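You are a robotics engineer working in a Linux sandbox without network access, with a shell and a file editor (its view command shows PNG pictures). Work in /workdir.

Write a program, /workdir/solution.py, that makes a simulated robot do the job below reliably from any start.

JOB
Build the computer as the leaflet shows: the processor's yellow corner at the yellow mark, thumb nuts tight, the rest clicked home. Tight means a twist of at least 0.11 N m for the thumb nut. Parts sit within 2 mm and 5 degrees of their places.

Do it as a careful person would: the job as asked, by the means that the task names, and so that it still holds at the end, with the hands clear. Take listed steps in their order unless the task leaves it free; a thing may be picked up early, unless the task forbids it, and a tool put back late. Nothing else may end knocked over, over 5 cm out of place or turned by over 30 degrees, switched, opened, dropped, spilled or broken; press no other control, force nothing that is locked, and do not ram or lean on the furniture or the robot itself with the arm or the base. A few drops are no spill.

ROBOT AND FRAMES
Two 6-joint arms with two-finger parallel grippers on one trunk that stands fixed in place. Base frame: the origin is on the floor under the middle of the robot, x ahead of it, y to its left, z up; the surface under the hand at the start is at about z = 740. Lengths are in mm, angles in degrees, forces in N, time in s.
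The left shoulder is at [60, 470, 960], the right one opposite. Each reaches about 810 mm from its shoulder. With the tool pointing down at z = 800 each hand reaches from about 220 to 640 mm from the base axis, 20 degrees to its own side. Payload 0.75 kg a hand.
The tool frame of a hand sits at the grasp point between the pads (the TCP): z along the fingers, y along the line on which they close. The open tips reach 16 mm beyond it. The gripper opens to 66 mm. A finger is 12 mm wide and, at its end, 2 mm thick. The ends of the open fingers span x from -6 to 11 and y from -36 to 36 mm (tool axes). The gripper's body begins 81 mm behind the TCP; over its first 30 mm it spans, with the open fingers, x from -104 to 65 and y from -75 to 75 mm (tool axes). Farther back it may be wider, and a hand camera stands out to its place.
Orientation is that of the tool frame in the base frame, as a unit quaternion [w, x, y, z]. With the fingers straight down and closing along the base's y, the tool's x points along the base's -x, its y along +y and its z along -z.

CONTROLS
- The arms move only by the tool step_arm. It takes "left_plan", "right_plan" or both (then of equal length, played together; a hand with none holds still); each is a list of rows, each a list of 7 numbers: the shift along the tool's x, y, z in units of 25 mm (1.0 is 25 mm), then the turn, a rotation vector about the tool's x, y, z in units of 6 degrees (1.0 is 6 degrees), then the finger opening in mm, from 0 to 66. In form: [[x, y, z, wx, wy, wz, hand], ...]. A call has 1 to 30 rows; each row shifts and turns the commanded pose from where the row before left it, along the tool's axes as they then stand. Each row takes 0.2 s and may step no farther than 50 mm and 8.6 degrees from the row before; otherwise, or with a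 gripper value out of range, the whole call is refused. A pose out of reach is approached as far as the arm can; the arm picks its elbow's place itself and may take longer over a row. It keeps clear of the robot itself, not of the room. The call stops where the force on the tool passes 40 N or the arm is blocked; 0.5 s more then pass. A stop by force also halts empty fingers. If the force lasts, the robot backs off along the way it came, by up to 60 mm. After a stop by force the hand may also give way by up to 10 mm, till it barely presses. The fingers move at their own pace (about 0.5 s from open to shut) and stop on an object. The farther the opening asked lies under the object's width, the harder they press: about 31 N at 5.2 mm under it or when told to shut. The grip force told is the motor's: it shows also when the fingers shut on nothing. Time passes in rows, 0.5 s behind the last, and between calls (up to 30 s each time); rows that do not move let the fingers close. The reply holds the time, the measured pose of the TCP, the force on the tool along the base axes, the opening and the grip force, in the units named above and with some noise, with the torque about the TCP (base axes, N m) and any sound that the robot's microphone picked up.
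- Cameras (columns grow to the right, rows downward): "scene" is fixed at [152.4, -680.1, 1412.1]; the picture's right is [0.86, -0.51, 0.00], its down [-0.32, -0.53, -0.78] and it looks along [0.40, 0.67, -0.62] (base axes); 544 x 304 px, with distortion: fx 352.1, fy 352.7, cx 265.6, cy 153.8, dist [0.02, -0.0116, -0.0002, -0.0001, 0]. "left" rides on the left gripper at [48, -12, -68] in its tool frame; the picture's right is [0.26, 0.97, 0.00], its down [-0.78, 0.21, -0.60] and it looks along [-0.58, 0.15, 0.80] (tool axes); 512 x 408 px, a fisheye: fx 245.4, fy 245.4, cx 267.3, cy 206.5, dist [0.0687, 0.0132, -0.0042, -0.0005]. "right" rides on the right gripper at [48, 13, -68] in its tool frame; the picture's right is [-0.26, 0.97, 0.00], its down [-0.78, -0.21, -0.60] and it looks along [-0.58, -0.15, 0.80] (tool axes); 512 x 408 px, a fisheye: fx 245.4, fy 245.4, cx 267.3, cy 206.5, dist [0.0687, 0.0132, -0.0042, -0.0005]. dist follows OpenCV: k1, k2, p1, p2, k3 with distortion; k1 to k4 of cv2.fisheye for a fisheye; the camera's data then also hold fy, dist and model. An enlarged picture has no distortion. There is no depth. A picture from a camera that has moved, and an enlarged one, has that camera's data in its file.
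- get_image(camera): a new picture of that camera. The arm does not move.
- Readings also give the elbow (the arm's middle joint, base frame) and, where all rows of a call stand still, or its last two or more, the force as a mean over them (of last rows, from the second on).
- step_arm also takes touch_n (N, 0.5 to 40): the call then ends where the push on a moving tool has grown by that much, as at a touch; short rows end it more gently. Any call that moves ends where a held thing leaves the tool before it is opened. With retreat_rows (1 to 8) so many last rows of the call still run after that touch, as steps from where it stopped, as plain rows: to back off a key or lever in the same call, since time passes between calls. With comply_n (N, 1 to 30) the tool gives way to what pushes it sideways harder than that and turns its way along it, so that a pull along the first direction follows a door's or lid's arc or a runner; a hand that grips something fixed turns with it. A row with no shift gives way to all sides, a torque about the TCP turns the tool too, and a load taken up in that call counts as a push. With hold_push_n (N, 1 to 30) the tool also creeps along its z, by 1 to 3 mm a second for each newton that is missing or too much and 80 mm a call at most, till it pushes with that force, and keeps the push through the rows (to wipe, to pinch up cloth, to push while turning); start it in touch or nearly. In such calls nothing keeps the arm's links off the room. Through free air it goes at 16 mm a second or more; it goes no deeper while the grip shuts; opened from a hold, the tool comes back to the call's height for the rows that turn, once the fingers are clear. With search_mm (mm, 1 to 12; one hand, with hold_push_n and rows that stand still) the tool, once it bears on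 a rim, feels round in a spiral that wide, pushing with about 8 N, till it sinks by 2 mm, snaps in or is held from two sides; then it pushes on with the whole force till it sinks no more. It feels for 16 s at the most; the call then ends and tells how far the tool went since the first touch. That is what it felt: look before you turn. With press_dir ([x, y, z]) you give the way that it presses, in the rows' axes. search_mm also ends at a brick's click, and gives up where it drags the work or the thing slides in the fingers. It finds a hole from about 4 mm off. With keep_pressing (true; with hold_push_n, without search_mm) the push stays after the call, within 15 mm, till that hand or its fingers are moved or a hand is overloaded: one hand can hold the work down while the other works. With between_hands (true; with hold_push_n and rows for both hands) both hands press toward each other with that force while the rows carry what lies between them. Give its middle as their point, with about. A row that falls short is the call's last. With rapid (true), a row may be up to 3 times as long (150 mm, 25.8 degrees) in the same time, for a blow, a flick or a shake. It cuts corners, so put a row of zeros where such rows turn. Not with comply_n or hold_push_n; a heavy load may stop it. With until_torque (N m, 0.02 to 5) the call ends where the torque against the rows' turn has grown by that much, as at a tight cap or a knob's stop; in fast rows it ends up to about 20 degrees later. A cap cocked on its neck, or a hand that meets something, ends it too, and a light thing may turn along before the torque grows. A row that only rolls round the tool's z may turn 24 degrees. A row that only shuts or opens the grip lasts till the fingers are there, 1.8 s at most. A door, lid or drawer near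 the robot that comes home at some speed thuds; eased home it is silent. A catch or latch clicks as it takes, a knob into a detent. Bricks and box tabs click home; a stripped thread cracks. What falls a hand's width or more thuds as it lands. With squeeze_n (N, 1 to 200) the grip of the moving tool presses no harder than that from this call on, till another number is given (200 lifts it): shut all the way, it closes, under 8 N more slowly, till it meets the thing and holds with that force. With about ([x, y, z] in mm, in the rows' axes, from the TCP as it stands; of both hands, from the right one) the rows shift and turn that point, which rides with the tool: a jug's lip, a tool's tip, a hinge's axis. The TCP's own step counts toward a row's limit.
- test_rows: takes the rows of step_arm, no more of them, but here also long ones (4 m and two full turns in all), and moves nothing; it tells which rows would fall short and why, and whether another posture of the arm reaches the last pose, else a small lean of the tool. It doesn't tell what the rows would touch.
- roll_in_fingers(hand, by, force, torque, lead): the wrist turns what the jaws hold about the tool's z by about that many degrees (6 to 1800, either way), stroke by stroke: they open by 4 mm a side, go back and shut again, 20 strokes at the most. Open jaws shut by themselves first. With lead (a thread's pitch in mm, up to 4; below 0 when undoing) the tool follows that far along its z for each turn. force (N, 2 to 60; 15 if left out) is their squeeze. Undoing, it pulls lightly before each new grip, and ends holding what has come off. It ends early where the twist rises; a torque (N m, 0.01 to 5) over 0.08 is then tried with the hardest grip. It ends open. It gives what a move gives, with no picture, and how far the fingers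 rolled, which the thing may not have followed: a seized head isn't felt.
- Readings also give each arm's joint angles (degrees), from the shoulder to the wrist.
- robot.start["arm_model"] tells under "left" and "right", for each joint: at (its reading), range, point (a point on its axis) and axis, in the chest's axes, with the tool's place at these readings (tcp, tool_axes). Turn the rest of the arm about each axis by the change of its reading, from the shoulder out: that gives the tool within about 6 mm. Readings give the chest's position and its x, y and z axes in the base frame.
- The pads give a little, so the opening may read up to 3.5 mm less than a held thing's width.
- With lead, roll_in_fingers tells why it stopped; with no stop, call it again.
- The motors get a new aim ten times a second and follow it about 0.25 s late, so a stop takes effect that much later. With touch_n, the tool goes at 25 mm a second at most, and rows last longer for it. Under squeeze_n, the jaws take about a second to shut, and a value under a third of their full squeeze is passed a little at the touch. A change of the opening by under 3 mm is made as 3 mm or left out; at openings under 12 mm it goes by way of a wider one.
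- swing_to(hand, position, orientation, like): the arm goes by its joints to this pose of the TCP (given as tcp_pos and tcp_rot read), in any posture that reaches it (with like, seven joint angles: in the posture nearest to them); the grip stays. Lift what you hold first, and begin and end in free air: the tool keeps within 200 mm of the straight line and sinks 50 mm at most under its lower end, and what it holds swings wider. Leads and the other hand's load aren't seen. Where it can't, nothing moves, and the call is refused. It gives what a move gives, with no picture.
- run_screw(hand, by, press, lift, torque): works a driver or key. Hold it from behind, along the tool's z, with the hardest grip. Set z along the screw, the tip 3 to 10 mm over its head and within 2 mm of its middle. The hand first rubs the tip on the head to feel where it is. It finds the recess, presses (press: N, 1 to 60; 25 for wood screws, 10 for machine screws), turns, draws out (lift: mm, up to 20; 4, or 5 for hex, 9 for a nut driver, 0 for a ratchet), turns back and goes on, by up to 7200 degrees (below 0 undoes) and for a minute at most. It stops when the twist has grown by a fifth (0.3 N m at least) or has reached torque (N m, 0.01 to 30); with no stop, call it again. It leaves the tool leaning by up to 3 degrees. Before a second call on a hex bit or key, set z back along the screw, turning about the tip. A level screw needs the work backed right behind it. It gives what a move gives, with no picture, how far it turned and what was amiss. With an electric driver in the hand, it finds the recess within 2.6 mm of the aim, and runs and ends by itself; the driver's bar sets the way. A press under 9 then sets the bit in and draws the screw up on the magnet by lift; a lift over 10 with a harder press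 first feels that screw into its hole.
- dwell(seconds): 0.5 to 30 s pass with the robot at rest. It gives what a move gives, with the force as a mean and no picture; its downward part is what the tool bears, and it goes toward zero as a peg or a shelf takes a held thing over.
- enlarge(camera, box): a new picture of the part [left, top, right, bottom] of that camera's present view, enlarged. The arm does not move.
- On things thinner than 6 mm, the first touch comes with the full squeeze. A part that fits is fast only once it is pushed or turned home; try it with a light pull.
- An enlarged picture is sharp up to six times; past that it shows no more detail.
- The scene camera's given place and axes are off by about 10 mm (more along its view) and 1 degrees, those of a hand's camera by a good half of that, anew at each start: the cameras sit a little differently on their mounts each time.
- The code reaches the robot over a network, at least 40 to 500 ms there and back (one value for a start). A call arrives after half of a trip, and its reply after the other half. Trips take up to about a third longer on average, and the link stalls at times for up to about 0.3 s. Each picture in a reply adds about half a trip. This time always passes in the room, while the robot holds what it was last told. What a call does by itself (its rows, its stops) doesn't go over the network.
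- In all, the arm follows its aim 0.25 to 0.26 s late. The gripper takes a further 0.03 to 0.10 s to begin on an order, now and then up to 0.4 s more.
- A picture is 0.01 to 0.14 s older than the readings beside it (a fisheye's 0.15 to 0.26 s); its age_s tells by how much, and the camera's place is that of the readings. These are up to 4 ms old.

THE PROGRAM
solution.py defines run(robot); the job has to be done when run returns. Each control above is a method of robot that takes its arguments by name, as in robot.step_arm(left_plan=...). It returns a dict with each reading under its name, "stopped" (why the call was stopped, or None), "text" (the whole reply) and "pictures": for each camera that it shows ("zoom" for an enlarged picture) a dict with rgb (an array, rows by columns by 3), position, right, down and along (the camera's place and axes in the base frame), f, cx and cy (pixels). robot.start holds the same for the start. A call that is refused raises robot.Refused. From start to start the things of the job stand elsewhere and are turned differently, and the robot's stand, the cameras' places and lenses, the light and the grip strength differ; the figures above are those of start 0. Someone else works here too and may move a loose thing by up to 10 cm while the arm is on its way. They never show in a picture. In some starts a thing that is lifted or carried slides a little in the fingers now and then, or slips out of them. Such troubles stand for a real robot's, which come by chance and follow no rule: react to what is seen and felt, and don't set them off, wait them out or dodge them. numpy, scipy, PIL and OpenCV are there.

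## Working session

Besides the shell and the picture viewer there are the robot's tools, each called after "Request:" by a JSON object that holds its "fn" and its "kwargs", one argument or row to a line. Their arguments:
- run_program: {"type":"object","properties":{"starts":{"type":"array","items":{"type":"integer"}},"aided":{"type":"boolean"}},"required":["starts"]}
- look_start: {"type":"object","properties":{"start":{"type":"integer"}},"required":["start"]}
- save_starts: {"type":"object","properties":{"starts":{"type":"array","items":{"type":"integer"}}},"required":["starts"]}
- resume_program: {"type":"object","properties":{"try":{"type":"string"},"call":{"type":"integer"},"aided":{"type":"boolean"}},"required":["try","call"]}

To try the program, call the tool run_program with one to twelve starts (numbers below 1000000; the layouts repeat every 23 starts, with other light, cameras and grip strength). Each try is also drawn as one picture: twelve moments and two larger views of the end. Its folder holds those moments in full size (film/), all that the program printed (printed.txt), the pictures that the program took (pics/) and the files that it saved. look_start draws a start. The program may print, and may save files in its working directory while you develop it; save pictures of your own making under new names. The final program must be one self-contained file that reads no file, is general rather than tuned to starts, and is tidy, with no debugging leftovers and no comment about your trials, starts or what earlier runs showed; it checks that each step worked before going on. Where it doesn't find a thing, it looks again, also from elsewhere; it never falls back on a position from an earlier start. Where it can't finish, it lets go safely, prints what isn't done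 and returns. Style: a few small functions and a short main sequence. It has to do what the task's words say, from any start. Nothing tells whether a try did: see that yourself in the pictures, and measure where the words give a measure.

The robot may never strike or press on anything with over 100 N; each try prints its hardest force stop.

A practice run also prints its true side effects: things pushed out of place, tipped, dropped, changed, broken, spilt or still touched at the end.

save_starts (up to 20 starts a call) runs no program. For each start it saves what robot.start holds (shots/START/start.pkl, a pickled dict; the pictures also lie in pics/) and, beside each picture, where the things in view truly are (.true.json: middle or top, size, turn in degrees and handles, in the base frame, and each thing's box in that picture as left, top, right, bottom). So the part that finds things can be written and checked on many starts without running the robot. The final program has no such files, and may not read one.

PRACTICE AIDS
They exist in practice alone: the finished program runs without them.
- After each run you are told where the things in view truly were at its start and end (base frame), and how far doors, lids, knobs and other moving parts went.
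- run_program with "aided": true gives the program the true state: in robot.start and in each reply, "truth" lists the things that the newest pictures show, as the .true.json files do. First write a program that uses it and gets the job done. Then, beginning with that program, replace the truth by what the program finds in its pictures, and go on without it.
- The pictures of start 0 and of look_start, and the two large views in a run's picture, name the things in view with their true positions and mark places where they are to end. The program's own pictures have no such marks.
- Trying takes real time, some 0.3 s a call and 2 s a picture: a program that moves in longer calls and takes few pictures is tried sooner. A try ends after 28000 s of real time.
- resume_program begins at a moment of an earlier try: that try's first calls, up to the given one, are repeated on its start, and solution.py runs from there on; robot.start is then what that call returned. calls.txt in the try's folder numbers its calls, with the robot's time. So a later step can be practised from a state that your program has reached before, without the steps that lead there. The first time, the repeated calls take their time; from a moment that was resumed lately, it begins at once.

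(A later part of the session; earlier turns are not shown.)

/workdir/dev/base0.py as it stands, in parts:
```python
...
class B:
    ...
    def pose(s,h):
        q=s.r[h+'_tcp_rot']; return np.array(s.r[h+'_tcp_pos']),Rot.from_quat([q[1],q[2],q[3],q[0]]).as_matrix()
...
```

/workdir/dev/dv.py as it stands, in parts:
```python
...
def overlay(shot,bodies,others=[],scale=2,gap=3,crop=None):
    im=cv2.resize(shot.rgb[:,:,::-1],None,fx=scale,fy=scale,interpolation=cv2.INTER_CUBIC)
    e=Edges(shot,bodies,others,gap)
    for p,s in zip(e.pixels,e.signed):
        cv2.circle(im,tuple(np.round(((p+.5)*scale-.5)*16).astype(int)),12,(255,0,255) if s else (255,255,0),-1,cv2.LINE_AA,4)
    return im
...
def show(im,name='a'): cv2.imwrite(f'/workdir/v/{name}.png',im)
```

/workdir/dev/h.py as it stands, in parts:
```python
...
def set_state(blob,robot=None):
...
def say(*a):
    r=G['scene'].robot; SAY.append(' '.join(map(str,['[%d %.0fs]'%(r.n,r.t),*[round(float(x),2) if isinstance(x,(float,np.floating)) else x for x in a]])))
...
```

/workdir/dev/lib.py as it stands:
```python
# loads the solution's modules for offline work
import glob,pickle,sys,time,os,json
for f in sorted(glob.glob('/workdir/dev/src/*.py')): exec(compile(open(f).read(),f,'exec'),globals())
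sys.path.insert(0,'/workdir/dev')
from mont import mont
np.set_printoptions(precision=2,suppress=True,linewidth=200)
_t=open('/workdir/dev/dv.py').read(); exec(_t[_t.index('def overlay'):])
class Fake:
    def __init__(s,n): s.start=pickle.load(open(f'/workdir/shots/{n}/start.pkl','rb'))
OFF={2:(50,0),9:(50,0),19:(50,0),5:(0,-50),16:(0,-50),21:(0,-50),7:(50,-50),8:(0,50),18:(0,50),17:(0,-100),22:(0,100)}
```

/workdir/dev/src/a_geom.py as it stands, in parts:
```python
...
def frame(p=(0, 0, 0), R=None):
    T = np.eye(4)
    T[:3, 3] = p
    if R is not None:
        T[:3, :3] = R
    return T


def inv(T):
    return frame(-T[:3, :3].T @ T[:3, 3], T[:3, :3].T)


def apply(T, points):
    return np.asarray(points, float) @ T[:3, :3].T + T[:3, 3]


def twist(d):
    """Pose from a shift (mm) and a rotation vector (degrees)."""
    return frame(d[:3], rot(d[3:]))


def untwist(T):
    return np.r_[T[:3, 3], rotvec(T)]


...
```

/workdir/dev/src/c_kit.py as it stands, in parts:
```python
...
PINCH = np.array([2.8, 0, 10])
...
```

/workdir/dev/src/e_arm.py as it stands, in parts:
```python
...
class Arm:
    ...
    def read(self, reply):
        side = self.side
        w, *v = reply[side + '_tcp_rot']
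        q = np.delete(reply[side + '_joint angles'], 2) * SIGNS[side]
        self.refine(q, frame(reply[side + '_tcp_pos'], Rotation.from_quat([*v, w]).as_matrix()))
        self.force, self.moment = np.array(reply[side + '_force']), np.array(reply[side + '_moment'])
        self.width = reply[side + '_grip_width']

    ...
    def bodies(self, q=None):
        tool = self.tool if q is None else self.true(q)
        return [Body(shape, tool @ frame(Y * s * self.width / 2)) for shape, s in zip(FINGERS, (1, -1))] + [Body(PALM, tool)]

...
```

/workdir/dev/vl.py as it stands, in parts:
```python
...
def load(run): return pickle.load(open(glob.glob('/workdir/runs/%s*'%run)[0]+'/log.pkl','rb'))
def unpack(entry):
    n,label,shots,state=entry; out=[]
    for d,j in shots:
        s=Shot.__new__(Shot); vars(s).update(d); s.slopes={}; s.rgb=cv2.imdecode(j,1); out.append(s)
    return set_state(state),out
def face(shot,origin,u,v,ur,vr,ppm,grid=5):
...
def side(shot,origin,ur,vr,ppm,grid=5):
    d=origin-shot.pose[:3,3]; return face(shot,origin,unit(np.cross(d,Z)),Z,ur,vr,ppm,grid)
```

```bash
cd /workdir/runs; grep "peck\|INSTALL\|DONE\|press\|heard\|relay\|lifted" 040_start144/say.txt | cut -c1-130; echo;  grep "peck\|INSTALL\|DONE\|press\|heard\|relay\|lifted" 040_start121/say.txt | cut -c1-130; cd ../dev; python vw.py 040_start98 | cut -c1-1500 | tr ';' '\n' | grep "#34[0-9]\|#40[0-3]\|#39[0-9]" | tr '\n' ';'
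```

```text
[32 57s] INSTALL motherboard left 0.29 [ 12.12  88.1   24.51   0.   165.     0.  ] 15.0 11.980983240426355
[54 80s] lifted True 23.5 [-0.06  0.06  0.04 -0.05  0.08 -0.03] [ 48.13 290.67  32.94  -0.1    0.6   -0.26] [ 0.2 -1.1 -4.6]
[90 111s] peck 0 [ 1.66 -1.19 10.51 -0.78 -0.71 -0.1 ] [ 4.  -4.2  0.6]
[99 119s] peck 1 [ 1.96 -0.89 10.28 -0.72 -0.6  -0.34] [ 3.2 -2.1  3.6]
[109 128s] peck 2 [-0.66  0.08  9.96 -0.4  -0.49  0.02] [-5.2  3.1 -1.3]
[133 147s] peck 3 [ 0.02 -0.21 10.82 -0.01  0.26 -0.38] [ 2.4 -0.6  1.9]
[139 152s] peck 4 [ 0.18  1.01  0.24 -0.54 -0.65 -0.02] [ 1.1 -1.6  2.6]
[155 165s] DONE motherboard True False [-0.87  0.97  0.09  0.01 -0.25 -0.16]
[156 167s] INSTALL processor left 2.71 [ -5.86   0.    14.92   0.   130.     0.  ] 50.0 4.717314257578366
[180 198s] lifted True 36.3 [ 0.1  -0.81  0.45 -0.09 -0.3  -0.01] [-113.09  208.76   36.46   -0.25   -0.82   -0.03] [ 0.8 -1.3 -1.
[211 226s] peck 0 [ 0.47 -0.38  1.7  -1.29 -1.28 -0.02] [-3.9  3.3  2.4]
[218 232s] peck 1 [ 1.04 -0.8   1.2   0.19 -0.37  0.65] [-5.2  5.4  4.1]
[234 246s] DONE processor True False [ 0.21 -0.14 -0.06 -0.12 -0.16  0.55]
[235 248s] INSTALL cooler left 2.5 [  0.    19.46  29.33  97.52 -97.52  45.48] 50.0 2.4260187388835703
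[260 283s] lifted True 51.7 [ 0.14 -0.55 -0.03  1.43 -0.2   0.03] [-119.27  329.83   21.78    0.85    0.81   -0.08] [ 2.2 -0.5 -3.
[292 312s] peck 0 [ 1.   -1.22 15.36 -0.72 -1.08  0.31] [ 6.5 -1.5 -0.8]
[312 329s] peck 1 [ 1.7   0.46  5.12 -0.66  0.11  1.33] [ 5.8 -1.2  1.8]
[330 344s] peck 2 [-0.14 -0.73  3.67  0.1  -0.15  0.18] [ 1.8  2.5 -1.8]
[346 358s] DONE cooler True False [ 0.31  0.09  0.55  1.36 -1.44 -0.06]
[347 360s] INSTALL fan left 1.22 [  0.     5.09  20.12 100.84 100.84 -41.77] 45.0 8.809565044861294
[373 398s] lifted True 48.8 [-0.6  -0.26  0.32  0.24 -0.05  0.04] [-121.43  -90.86   26.14    0.21   -0.4     0.03] [ 0.3 -0.7 -2.
[397 423s] peck 0 [ 0.92 -0.48  0.83  0.35  0.07 -0.47] [ 0.6 -0.1  2.3]
[398 424s] press 8 [ 1.03 -0.48  0.26  0.25  0.05 -0.4 ] [ 0.4 -0.4 10.1] 48.8 60.08
[399 426s] press 14 [ 0.9  -0.59 -0.15  0.12  0.17 -0.23] [ 0.8 -1.6 18.4] 48.8 60.17
   #400 step_arm: heard: snap
[400 428s] press 20 [ 0.71 -0.33 -1.16 -0.    0.35  0.01] [ 1.1 -2.3 24.8] 48.8 60.29
[409 435s] DONE fan True True [ 0.26  0.24 -0.1  -0.02 -0.04  0.15]
[410 437s] relay inf 1.45 right [-150.  -30.    0.    0.    0.   60.]
[426 463s] lifted True 20.9 [-0.1   1.01  0.48 -0.15 -2.09  0.84] [-132.09 -184.9    24.87   -0.54   -0.57    0.29] [-0.1  0.3 -2.
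[443 483s] INSTALL heat sink left 1.38 [  0.    25.69  20.89 113.44 113.44 -25.15] 25.0 13.649556763091994
[469 518s] lifted True 20.9 [ 4.36 -2.2   3.45  9.09 -4.58 -2.26] [-140.36  -31.78   28.49   10.96    1.23   60.39] [ 0.6 -0.4 -2.
[494 543s] peck 0 [-1.25 -3.04  8.22 -1.22 -0.21 -0.84] [ 4.  -5.8  6.9]
[499 548s] peck 1 [-1.44 -2.08  7.3  -0.05 -0.26 -0.57] [-0.7 -3.6  4.4]
[504 553s] peck 2 [-1.35 -2.29  7.72 -0.52  0.04 -0.48] [-0.3 -3.3 10. ]
[505 555s] press 8 [-1.63 -2.44  6.68 -0.21 -0.53 -0.93] [ 1.9 -3.6 17.6] 20.9 52.1
[506 557s] press 14 [-1.98 -2.23  5.19  0.54 -1.3  -1.72] [ 4.1 -5.9 24.9] 20.9 52.15
[559 599s] peck 3 [-2.92 -3.14  5.62 -0.36  0.63 -3.27] [-7.4 -6.2  9.9]
[565 605s] peck 4 [-3.5  -3.27  6.15 -0.69 -0.89 -1.28] [ 1.4 -7.5  2. ]
[576 615s] peck 5 [-3.9  -3.29  4.93 -0.79  0.33 -3.54] [-7.5 -6.6 13.4]
[577 616s] press 8 [-4.   -4.02  3.86 -0.32 -0.11 -3.94] [ 0.9 -3.2 17.8] 20.9 53.38
[578 618s] press 14 [-4.09 -4.04  3.14  0.22 -0.34 -4.13] [-0.3 -2.7 22.5] 20.9 53.42
[624 654s] peck 6 [-2.22 -3.02  9.21 -0.76 -0.75 -1.62] [-6.3 -3.8 10.5]
[629 659s] peck 7 [-1.46 -3.54  8.69 -0.79 -0.87 -0.84] [-1.4 -4.1 14.4]
[634 664s] peck 8 [-1.78 -3.6   8.53 -0.45  0.22 -0.75] [-4.1 -2.8 11.2]
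[635 666s] press 8 [-1.99 -3.61  7.48  0.03 -0.25 -1.27] [ 0.8 -2.3 19.6] 20.9 52.0
[636 667s] press 14 [-2.69 -3.74  5.81  0.67 -1.04 -2.  ] [ 2.6 -5.1 23.9] 20.9 52.0
[687 710s] peck 9 [-4.76 -4.92  7.51 -1.29 -0.74 -2.99] [-6.3 -4.8 10.8]
[692 716s] peck 10 [-3.92 -5.12  7.29 -0.96 -0.36 -1.69] [-6.  -4.1 10.3]
[697 721s] peck 11 [-4.38 -4.56  7.06 -0.54 -0.79 -1.34] [ 2.3 -9.3  2.9]
[698 722s] press 8 [-4.84 -4.43  5.98  0.08 -1.29 -2.04] [-0.5 -2.6 18.5] 20.9 51.55
[699 724s] press 14 [-5.84 -4.72  3.79  0.89 -2.06 -2.83] [ 3.4 -5.4 22.2] 20.9 51.62
[750 768s] peck 12 [-2.98 -4.68  7.56 -1.05 -0.63 -2.04] [-6.8 -3.4 11.1]
[755 773s] peck 13 [-3.02 -3.79  7.6  -0.65 -0.88 -1.1 ] [  4.9 -10.4   3.7]
[763 781s] peck 14 [-2.76 -4.39  5.92 -0.46  0.34 -2.53] [-7.1 -4.5 10.7]
[764 782s] press 8 [-2.32 -5.67  4.18 -0.06 -0.32 -2.78] [ 2.7 -3.7 16.9] 20.9 52.99
[765 784s] press 14 [-2.4  -5.64  3.49  0.28 -0.66 -3.08] [ 1.1 -2.1 25.9] 20.9 53.02
[817 828s] peck 15 [-4.32 -4.97  6.46 -1.17  0.47 -3.72] [-9.2 -6.8 13.4]

[32 64s] INSTALL motherboard left 0.29 [ 12.12  88.1   24.51   0.   165.     0.  ] 15.0 12.118195712362173
[54 92s] lifted True 23.8 [-0.07  0.3   0.09 -0.04  0.03  0.05] [ 48.47 289.3   34.39  -0.5    0.59  -0.08] [ 0.5 -0.6 -4.7]
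[79 122s] peck 0 [1.6  0.63 0.31 0.49 0.14 0.22] [-0.6  3.1  2. ]
[95 138s] DONE motherboard True False [ 0.28  0.92  0.92 -0.11 -0.01 -0.19]
[96 141s] INSTALL heat sink right 3.29 [  0.    29.09  20.12 100.84 100.84 -41.77] 45.0 4.279938658503639
[120 175s] lifted True 21.0 [0.28 1.14 0.89 0.48 0.61 1.72] [-137.74 -188.46   22.49   -0.59    1.18    1.35] [ 1.1  0.7 -1.1]
[153 220s] peck 0 [ 0.32  0.5   2.98  0.7  -0.65 -0.33] [-3.7 -2.9  3. ]
[158 226s] peck 1 [ 0.63  0.25  4.63  0.24 -0.22 -0.1 ] [ 0.3  0.8 -0.6]
[168 236s] peck 2 [ 0.01  0.28  3.14  0.38 -0.42 -0.32] [ 4.5  2.9 -1.5]
[169 238s] press 8 [-0.35 -0.66  2.2   0.04 -0.69 -0.01] [ 0.2  0.9 12.9] 21.0 67.21
[170 240s] press 14 [-0.3  -0.58  1.91 -0.04 -0.96  0.05] [ 0.4  1.8 18.1] 21.0 67.12
[199 269s] peck 3 [ 0.4   0.53  3.85 -0.16 -0.98 -0.02] [ 0.9 -1.   1.3]
[210 281s] peck 4 [ 0.63  0.66  3.11  0.7   0.11 -0.35] [3.3 1.7 1.7]
[215 287s] peck 5 [ 0.25  0.85  2.77  0.55 -0.13  0.02] [ 1.6 -1.3  4.9]
[216 289s] press 8 [ 0.07  0.68  2.3   0.19 -0.57  0.21] [-2.2  0.7 10.9] 21.0 68.67
[217 291s] press 14 [ 0.16  0.34  1.63 -0.34 -1.57  0.55] [ 0.   2.2 14.7] 21.0 68.25
[245 319s] peck 6 [-0.12 -0.59  3.48  0.44  0.02  0.1 ] [5.7 3.6 2.2]
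[260 335s] peck 7 [ 0.14  0.38  2.81  0.91 -0.7   0.42] [-3.6 -2.3  2.1]
[277 353s] peck 8 [ 0.71  0.46  2.76  0.3  -0.23  0.22] [ 0.  -1.   3.3]
[278 355s] press 8 [ 0.39 -0.4   2.15  0.04 -0.64  0.37] [3.2 3.3 7.8] 21.0 69.81
[279 357s] press 14 [ 0.34 -0.5   1.67 -0.56 -1.48  0.38] [ 6.6  8.2 10.3] 21.0 69.15
[302 380s] peck 9 [ 0.14  0.28  3.25  0.43 -0.56 -0.06] [ 4.6  3.1 -0.2]
[316 396s] peck 10 [ 1.16  1.26  2.97  1.14 -0.87  0.43] [-1.1 -1.5  3.4]
[335 416s] peck 11 [ 3.02 -1.13  6.22  1.54 -1.95 -0.19] [5.  3.4 1.3]
[336 418s] press 8 [ 2.41 -1.63  5.38  0.99 -2.54  0.1 ] [2.2 0.5 7.7] 21.0 68.0
[337 419s] press 14 [ 1.96 -1.49  4.18  0.26 -3.26  0.64] [ 1.4  2.1 14.7] 21.0 68.11
[367 451s] peck 12 [ 0.63 -0.95  4.9   0.7  -0.42 -0.48] [4.9 4.3 0.4]
[379 463s] peck 13 [ 0.68  0.88  3.69  0.08 -0.22 -0.3 ] [ 5.2  1.8 -0.1]
[395 480s] peck 14 [ 1.69  1.07  3.57  0.6  -0.76  0.04] [ 2.1  1.5 -0.2]
[396 482s] press 8 [ 1.34  0.31  3.17  0.32 -1.09  0.36] [2.3 2.3 9.5] 21.0 70.09
[397 484s] press 14 [ 1.17 -0.15  2.66 -0.5  -2.17  0.62] [ 3.7  4.3 10.5] 21.0 69.39
[425 513s] peck 15 [ 1.06  1.04  8.81 -0.72 -1.29 -0.01] [ 2.1  1.2 -1.2]
 48:#340 held 0.72; 49:#343 watch 0.63; 50:#348 held 0.72; 54:#399 held 0.64; 55:#402 watch 0.57;
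```

```bash
cd /workdir/dev; python vw.py 040_start121 | tr ';' '\n' | grep "#1[3-9][0-9]" | tr '\n' ';'; echo; python vw.py 040_start144 | tr ';' '\n' | grep "#4[2-9][0-9]\|#5[01][0-9]" | tr '\n' ';'; python vw.py 040_start98 '[48,49,54,55]' 4 0.9 rz
```

```text
 27:#130 watch 0.79; 28:#137 held 0.62; 29:#140 watch 0.69; 30:#144 held 0.68; 31:#147 watch 0.64; 32:#175 held 0.54; 33:#178 watch 0.52; 34:#183 held 0.63; 35:#186 watch 0.71; 36:#191 held 0.58; 37:#194 watch 0.70;
 67:#420 pick; 68:#426 held 0.54; 69:#432 held 0.57; 70:#454 post; 71:#459 pick; 72:#463 pick; 73:#469 held 0.41; 74:#475 held 0.60; 75:#478 watch 0.24; 76:#486 held 0.62; 77:#489 watch 0.25; 78:#511 held 0.60; 79:#514 watch 0.20;
```

View /workdir/v/a.png

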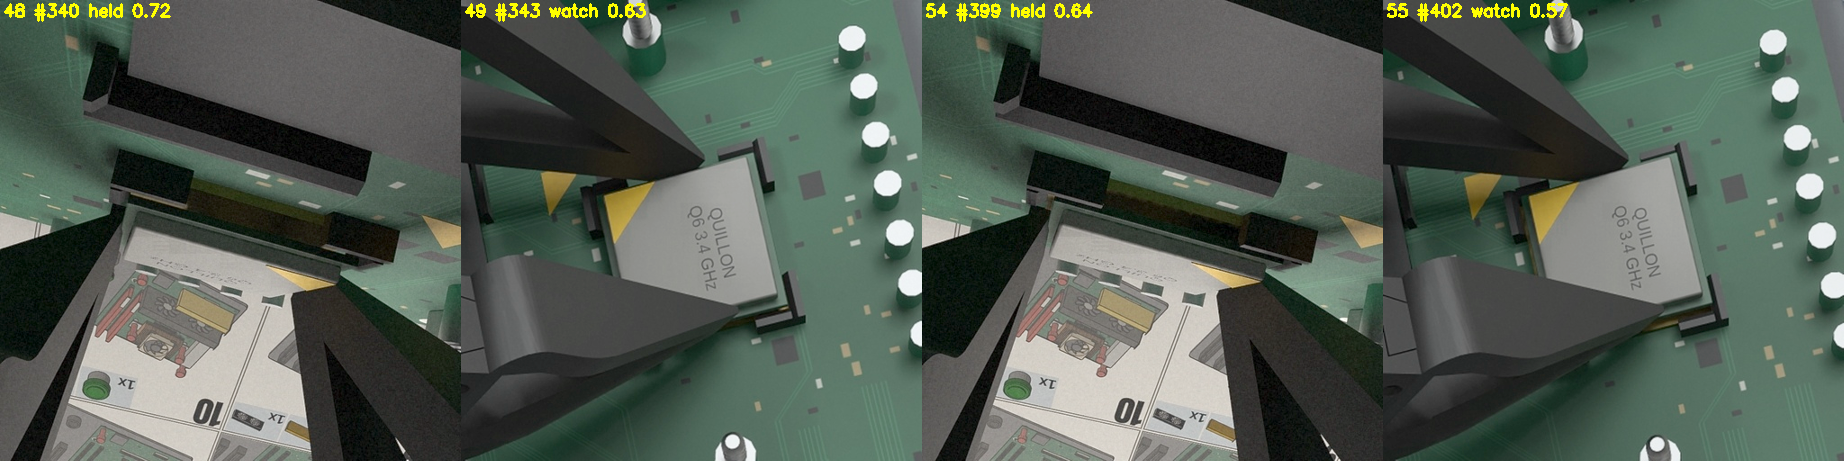

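```bash
cd /workdir/dev; python vw.py 040_start98 | tr ';' '\n' | grep "post" | tr '\n' ';'; cat > t35.py <<'EOF'
exec(open("vl.py").read())
L=load('040_start98'); ims=[]
sc,sh=unpack(L[48]); B=sc.parts[1].pose; o=apply(B,[42-20.65,12,0]); print(sh[1].pose[:3,3]-o)
a=face(sh[1],o,B[:3,1],B[:3,2],(-30,30),(-6,16),14,2)
o=apply(B,[-16+13.3,25,0]); b=face(sh[0],o,B[:3,1],B[:3,2],(-40,20),(-6,16),14,2)
sc,sh=unpack(L[49]); B=sc.parts[1].pose; print(sh[1].pose[:3,3]-apply(B,[42,12,4]))
c=face(sh[1],apply(B,[42,12,7]),B[:3,0],B[:3,1],(-30,30),(-24,24),14,2)
a=np.vstack([a,b]); h=max(len(a),len(c)); pad=lambda x:np.pad(x,((0,h-len(x)),(0,0),(0,0)))
show(np.hstack([pad(a),pad(c)]))
EOF
rm /workdir/v/a.png; python t35.py
```

```text
 10:#39 post; 40:#268 post;[-77.98 -18.52  28.32]
[  -1.88 -126.94  284.77]
```

View /workdir/v/a.png

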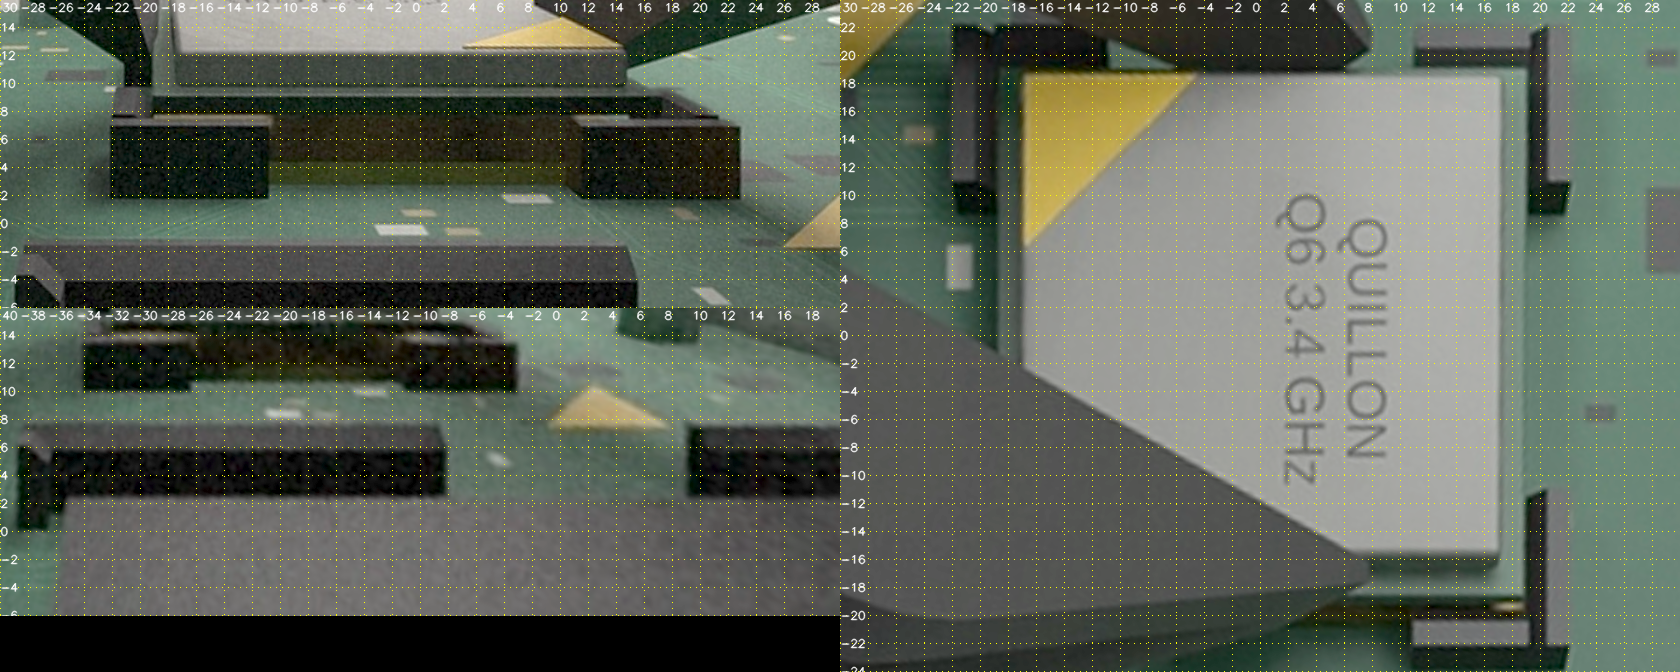

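```bash
cd /workdir/dev; cat > t35.py <<'EOF'
exec(open("vl.py").read())
L=load('040_start98'); ims=[]
for i in (48,49):
    sc,sh=unpack(L[i]); s=sh[1]; a=sc.arms[0]; B=sc.parts[1].pose; c=sc.parts[2]
    print('grasp',untwist(a.grasp.pose),'tip corners in cpu frame',apply(a.grasp.pose,[[-2.2,18,15],[7.8,18,15],[11,18,0]]).round(1).tolist(), 'cpu in seat',untwist(inv(B@frame((42,12,4)))@c.pose))
    s.rgb=(255*(s.rgb/255.)**.55).astype(np.uint8)
    im=overlay(s,[sc.parts[1],c]+a.bodies(),[],3.2,2.5); h=im.shape[0]
    ims.append(im[int(h*.22):int(h*.78),int(h*.1):int(h*.8)])
show(np.hstack(ims))
EOF
rm /workdir/v/a.png; python t35.py
```

```text
grasp [ -4.61  -0.09  12.85  -1.3  129.88  -1.73] tip corners in cpu frame [[8.2, 17.8, 4.4], [1.8, 17.5, -3.3], [-11.8, 17.6, 3.9]] cpu in seat [-0.34 -0.19  3.7  -0.12 -0.73 -0.42]
grasp [ -4.85   0.02  12.95  -1.46 129.87  -1.58] tip corners in cpu frame [[7.9, 17.9, 4.5], [1.5, 17.6, -3.2], [-12.1, 17.7, 4.0]] cpu in seat [-0.09 -0.37  3.58 -0.18 -0.73 -0.6 ]
```

View /workdir/v/a.png

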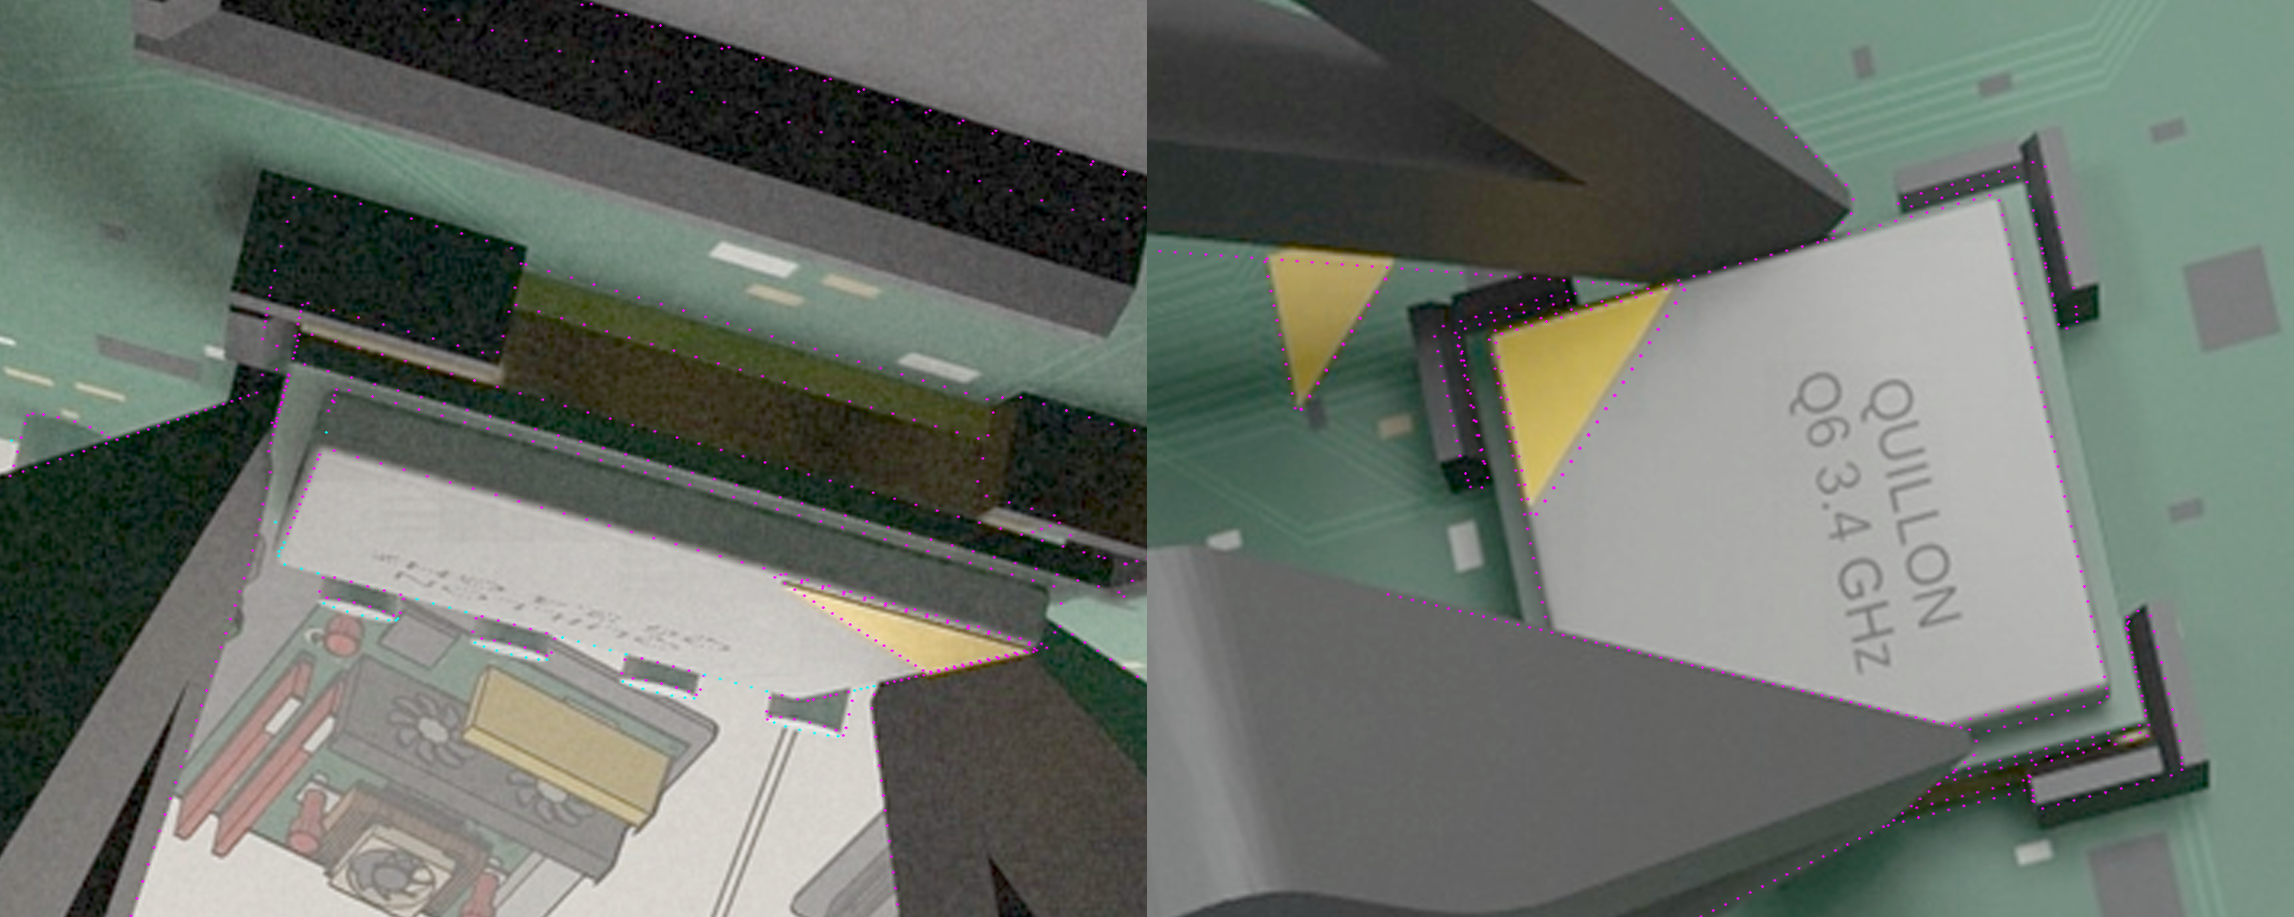

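```bash
cd /workdir/dev; cat > t36.py <<'EOF'
exec(open("vl.py").read())
import re
for run in ('040_start75','040_start98','040_start121','040_start144'):
    L=load(run); txt=open('/workdir/runs/%s/say.txt'%run).read().split('\n')
    for k,l in enumerate(txt):
        if 'INSTALL' in l:
            n=int(l[1:].split()[0]); plan=twist(np.array(l.split('[')[2].split(']')[0].split(),float))
            rest=[t for t in txt[k:k+9] if 'at grasp' in t or 'gripped' in t]
            held=[e for e in L if e[0]>n and e[1].startswith(('held','watch'))][:5]; out=[]
            for e in held:
                sc=set_state(e[3]); a=[a for a in sc.arms if a.held][0]; out.append(apply(a.grasp.pose,PINCH)-apply(plan,PINCH))
            print(l.split('INSTALL')[1][:12],[r.split('[')[2].split()[:3] for r in rest],out[0].round(1),out[2].round(1),out[-1].round(1))
EOF
python t36.py; python vw.py 040_start144 '[69,71,72,73,74,75]' 3 1.1 w
```

```text
 motherboard [['-0.09', '-0.43', '-0.39'], ['-0.18', '-0.01', '-0.7']] [ 0.1 -0.2 -0.3] [-0.2  0.1  0.1] [ 0.  -0.3 -0.2]
 sound card  [['-0.52', '-0.26', '-0.73'], ['-0.36', '-0.13', '-0.65']] [ 0.7 -4.3  0.2] [ 0.2 -5.1  2.3] [-0.1 -3.3  0. ]
 graphics ca [['-0.51', '-0.02', '-0.97'], ['-0.43', '-0.03', '-0.99']] [ 0.7  0.  -0.7] [ 0.4  0.6 -1.5] [ 0.4  0.7 -2.2]
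 motherboard [['0.03', '-0.97', '-0.38'], ['0.33', '-0.19', '-0.62']] [ 0.8 -0.1 -0.4] [0.5 0.2 0.2] [0.5 0.2 0.2]
 processor l [['-0.19', '0.35', '-0.74'], ['-0.55', '-0.61', '-1.1']] [ 0.1 -0.6 -1.8] [ 1.1 -0.1 -1.9] [ 1.  -0.2 -2. ]
 motherboard [['-0.26', '0.55', '0.34'], ['-0.37', '0.67', '0.14']] [-0.2  0.4  0.1] [-0.1  0.2 -0.1] [-0.1  0.2 -0.1]
 heat sink r [['-0.73', '-0.26', '-0.19'], ['-0.46', '-0.19', '-0.16']] [-0.2 -1.3 -1.2] [-0.1 -1.2 -1.1] [-0.4 -1.3 -0.5]
 motherboard [['0.14', '-0.48', '0.36'], ['0.14', '-0.08', '0.04']] [ 0.1 -0.1  0.1] [-0.1  0.1  0.3] [-0.   0.   0.2]
 processor l [['0.22', '-0.15', '0.18'], ['0.84', '-1.16', '0.14']] [ 0.8 -0.4 -0.3] [ 1.  -0.2 -0.2] [ 1.2 -0.3 -0.4]
 cooler left [['-0.05', '0.64', '-0.48'], ['0.05', '0.65', '-0.52']] [-0.   1.8 -0.8] [-1.1  0.6 -0.2] [-1.1  0.1 -0.9]
 fan left 1. [['-0.24', '0.16', '-1.13'], ['-0.63', '0.35', '-0.95']] [-0.   0.7 -1.3] [-0.1  1.1 -1. ] [-0.1  0.9 -1. ]
 heat sink l [['0.4', '-0.31', '0.82'], ['0.53', '-0.86', '1.03']] [-5.4  2.2 -6.1] [-4.5  3.6 -8. ] [-4.2  3.9 -8. ]
```

View /workdir/v/a.png

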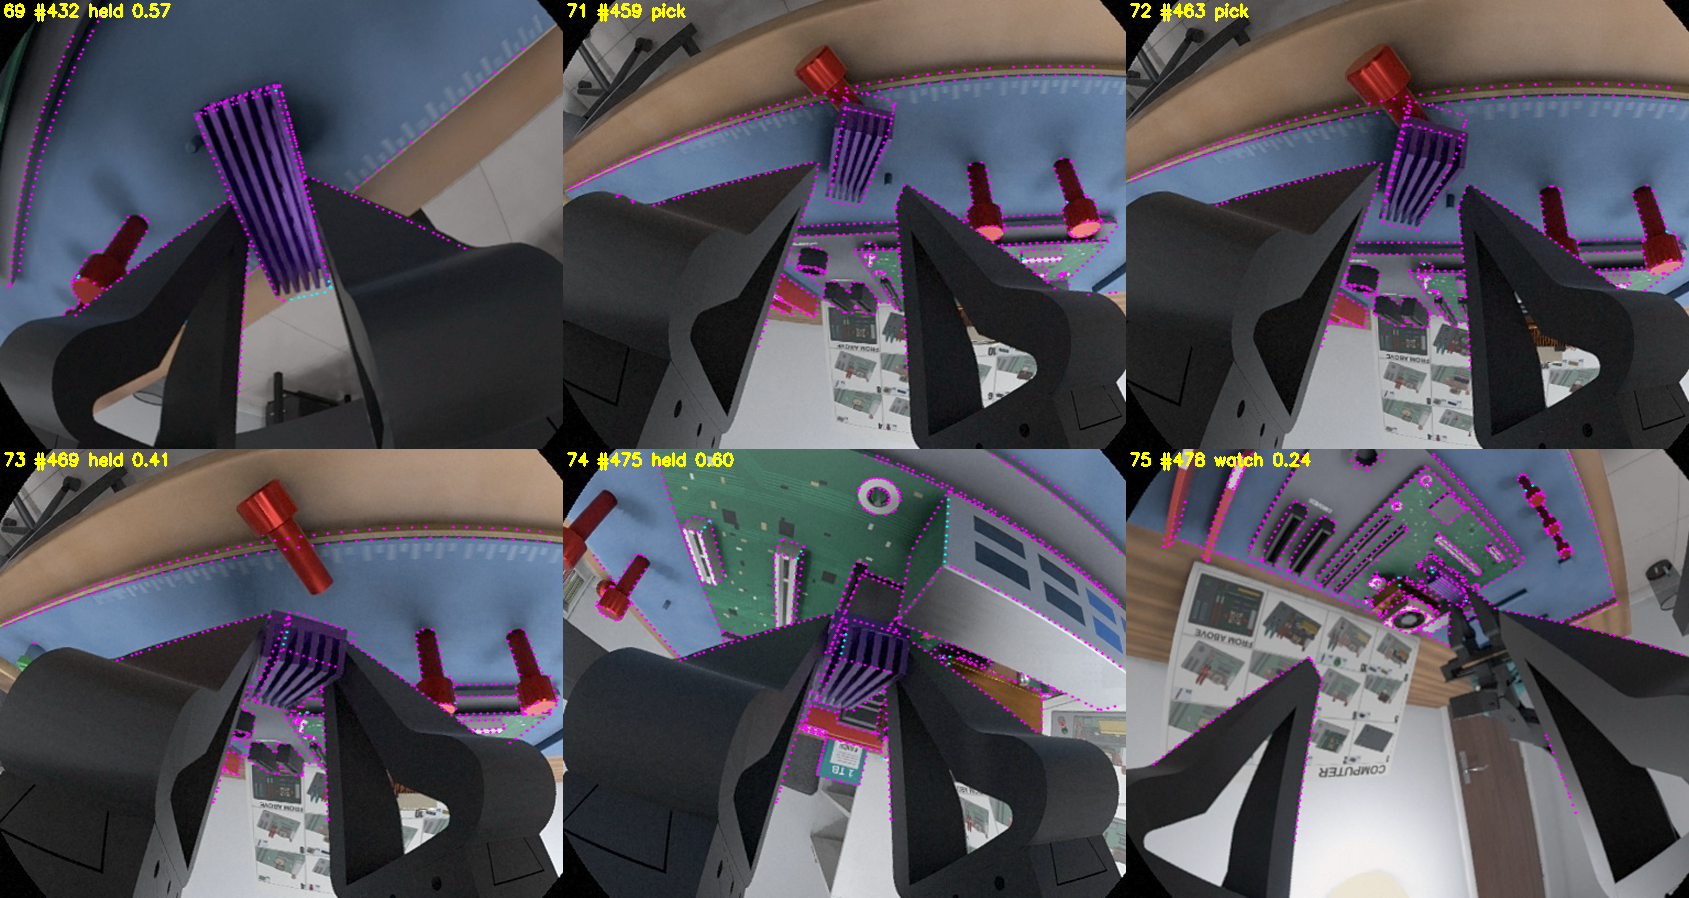

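```bash
cd /workdir/dev; cat > t35.py <<'EOF'
exec(open("vl.py").read())
L=load('040_start144'); ims=[]
sc,sh=unpack(L[67]); P=sc.parts[9].pose; print(untwist(P), sh[1].pose[:3,3]-P[:3,3])
a=face(sh[1],apply(P,[0,0,13.7]),P[:3,1],P[:3,0],(-42,42),(-16,16),13,2)
sc,sh=unpack(L[71]); P=sc.parts[9].pose; print(untwist(P), apply(inv(P),sh[1].pose[:3,3]))
b=face(sh[1],apply(P,[0,36,0]),P[:3,0],P[:3,2],(-20,20),(-8,24),13,2)
c=side(sh[0],np.array([-120,-21,0.]),(-10,10),(-8,24),13,2)
show(np.hstack([a,b,c]))
EOF
rm /workdir/v/a.png; python t35.py
```

```text
[-132.35 -184.35    0.08    0.03    1.36   -0.1 ] [-15.95 -44.06 100.35]
[-144.12  -33.96    0.2     0.22    0.04   62.81] [ -7.17 107.02 106.75]
```

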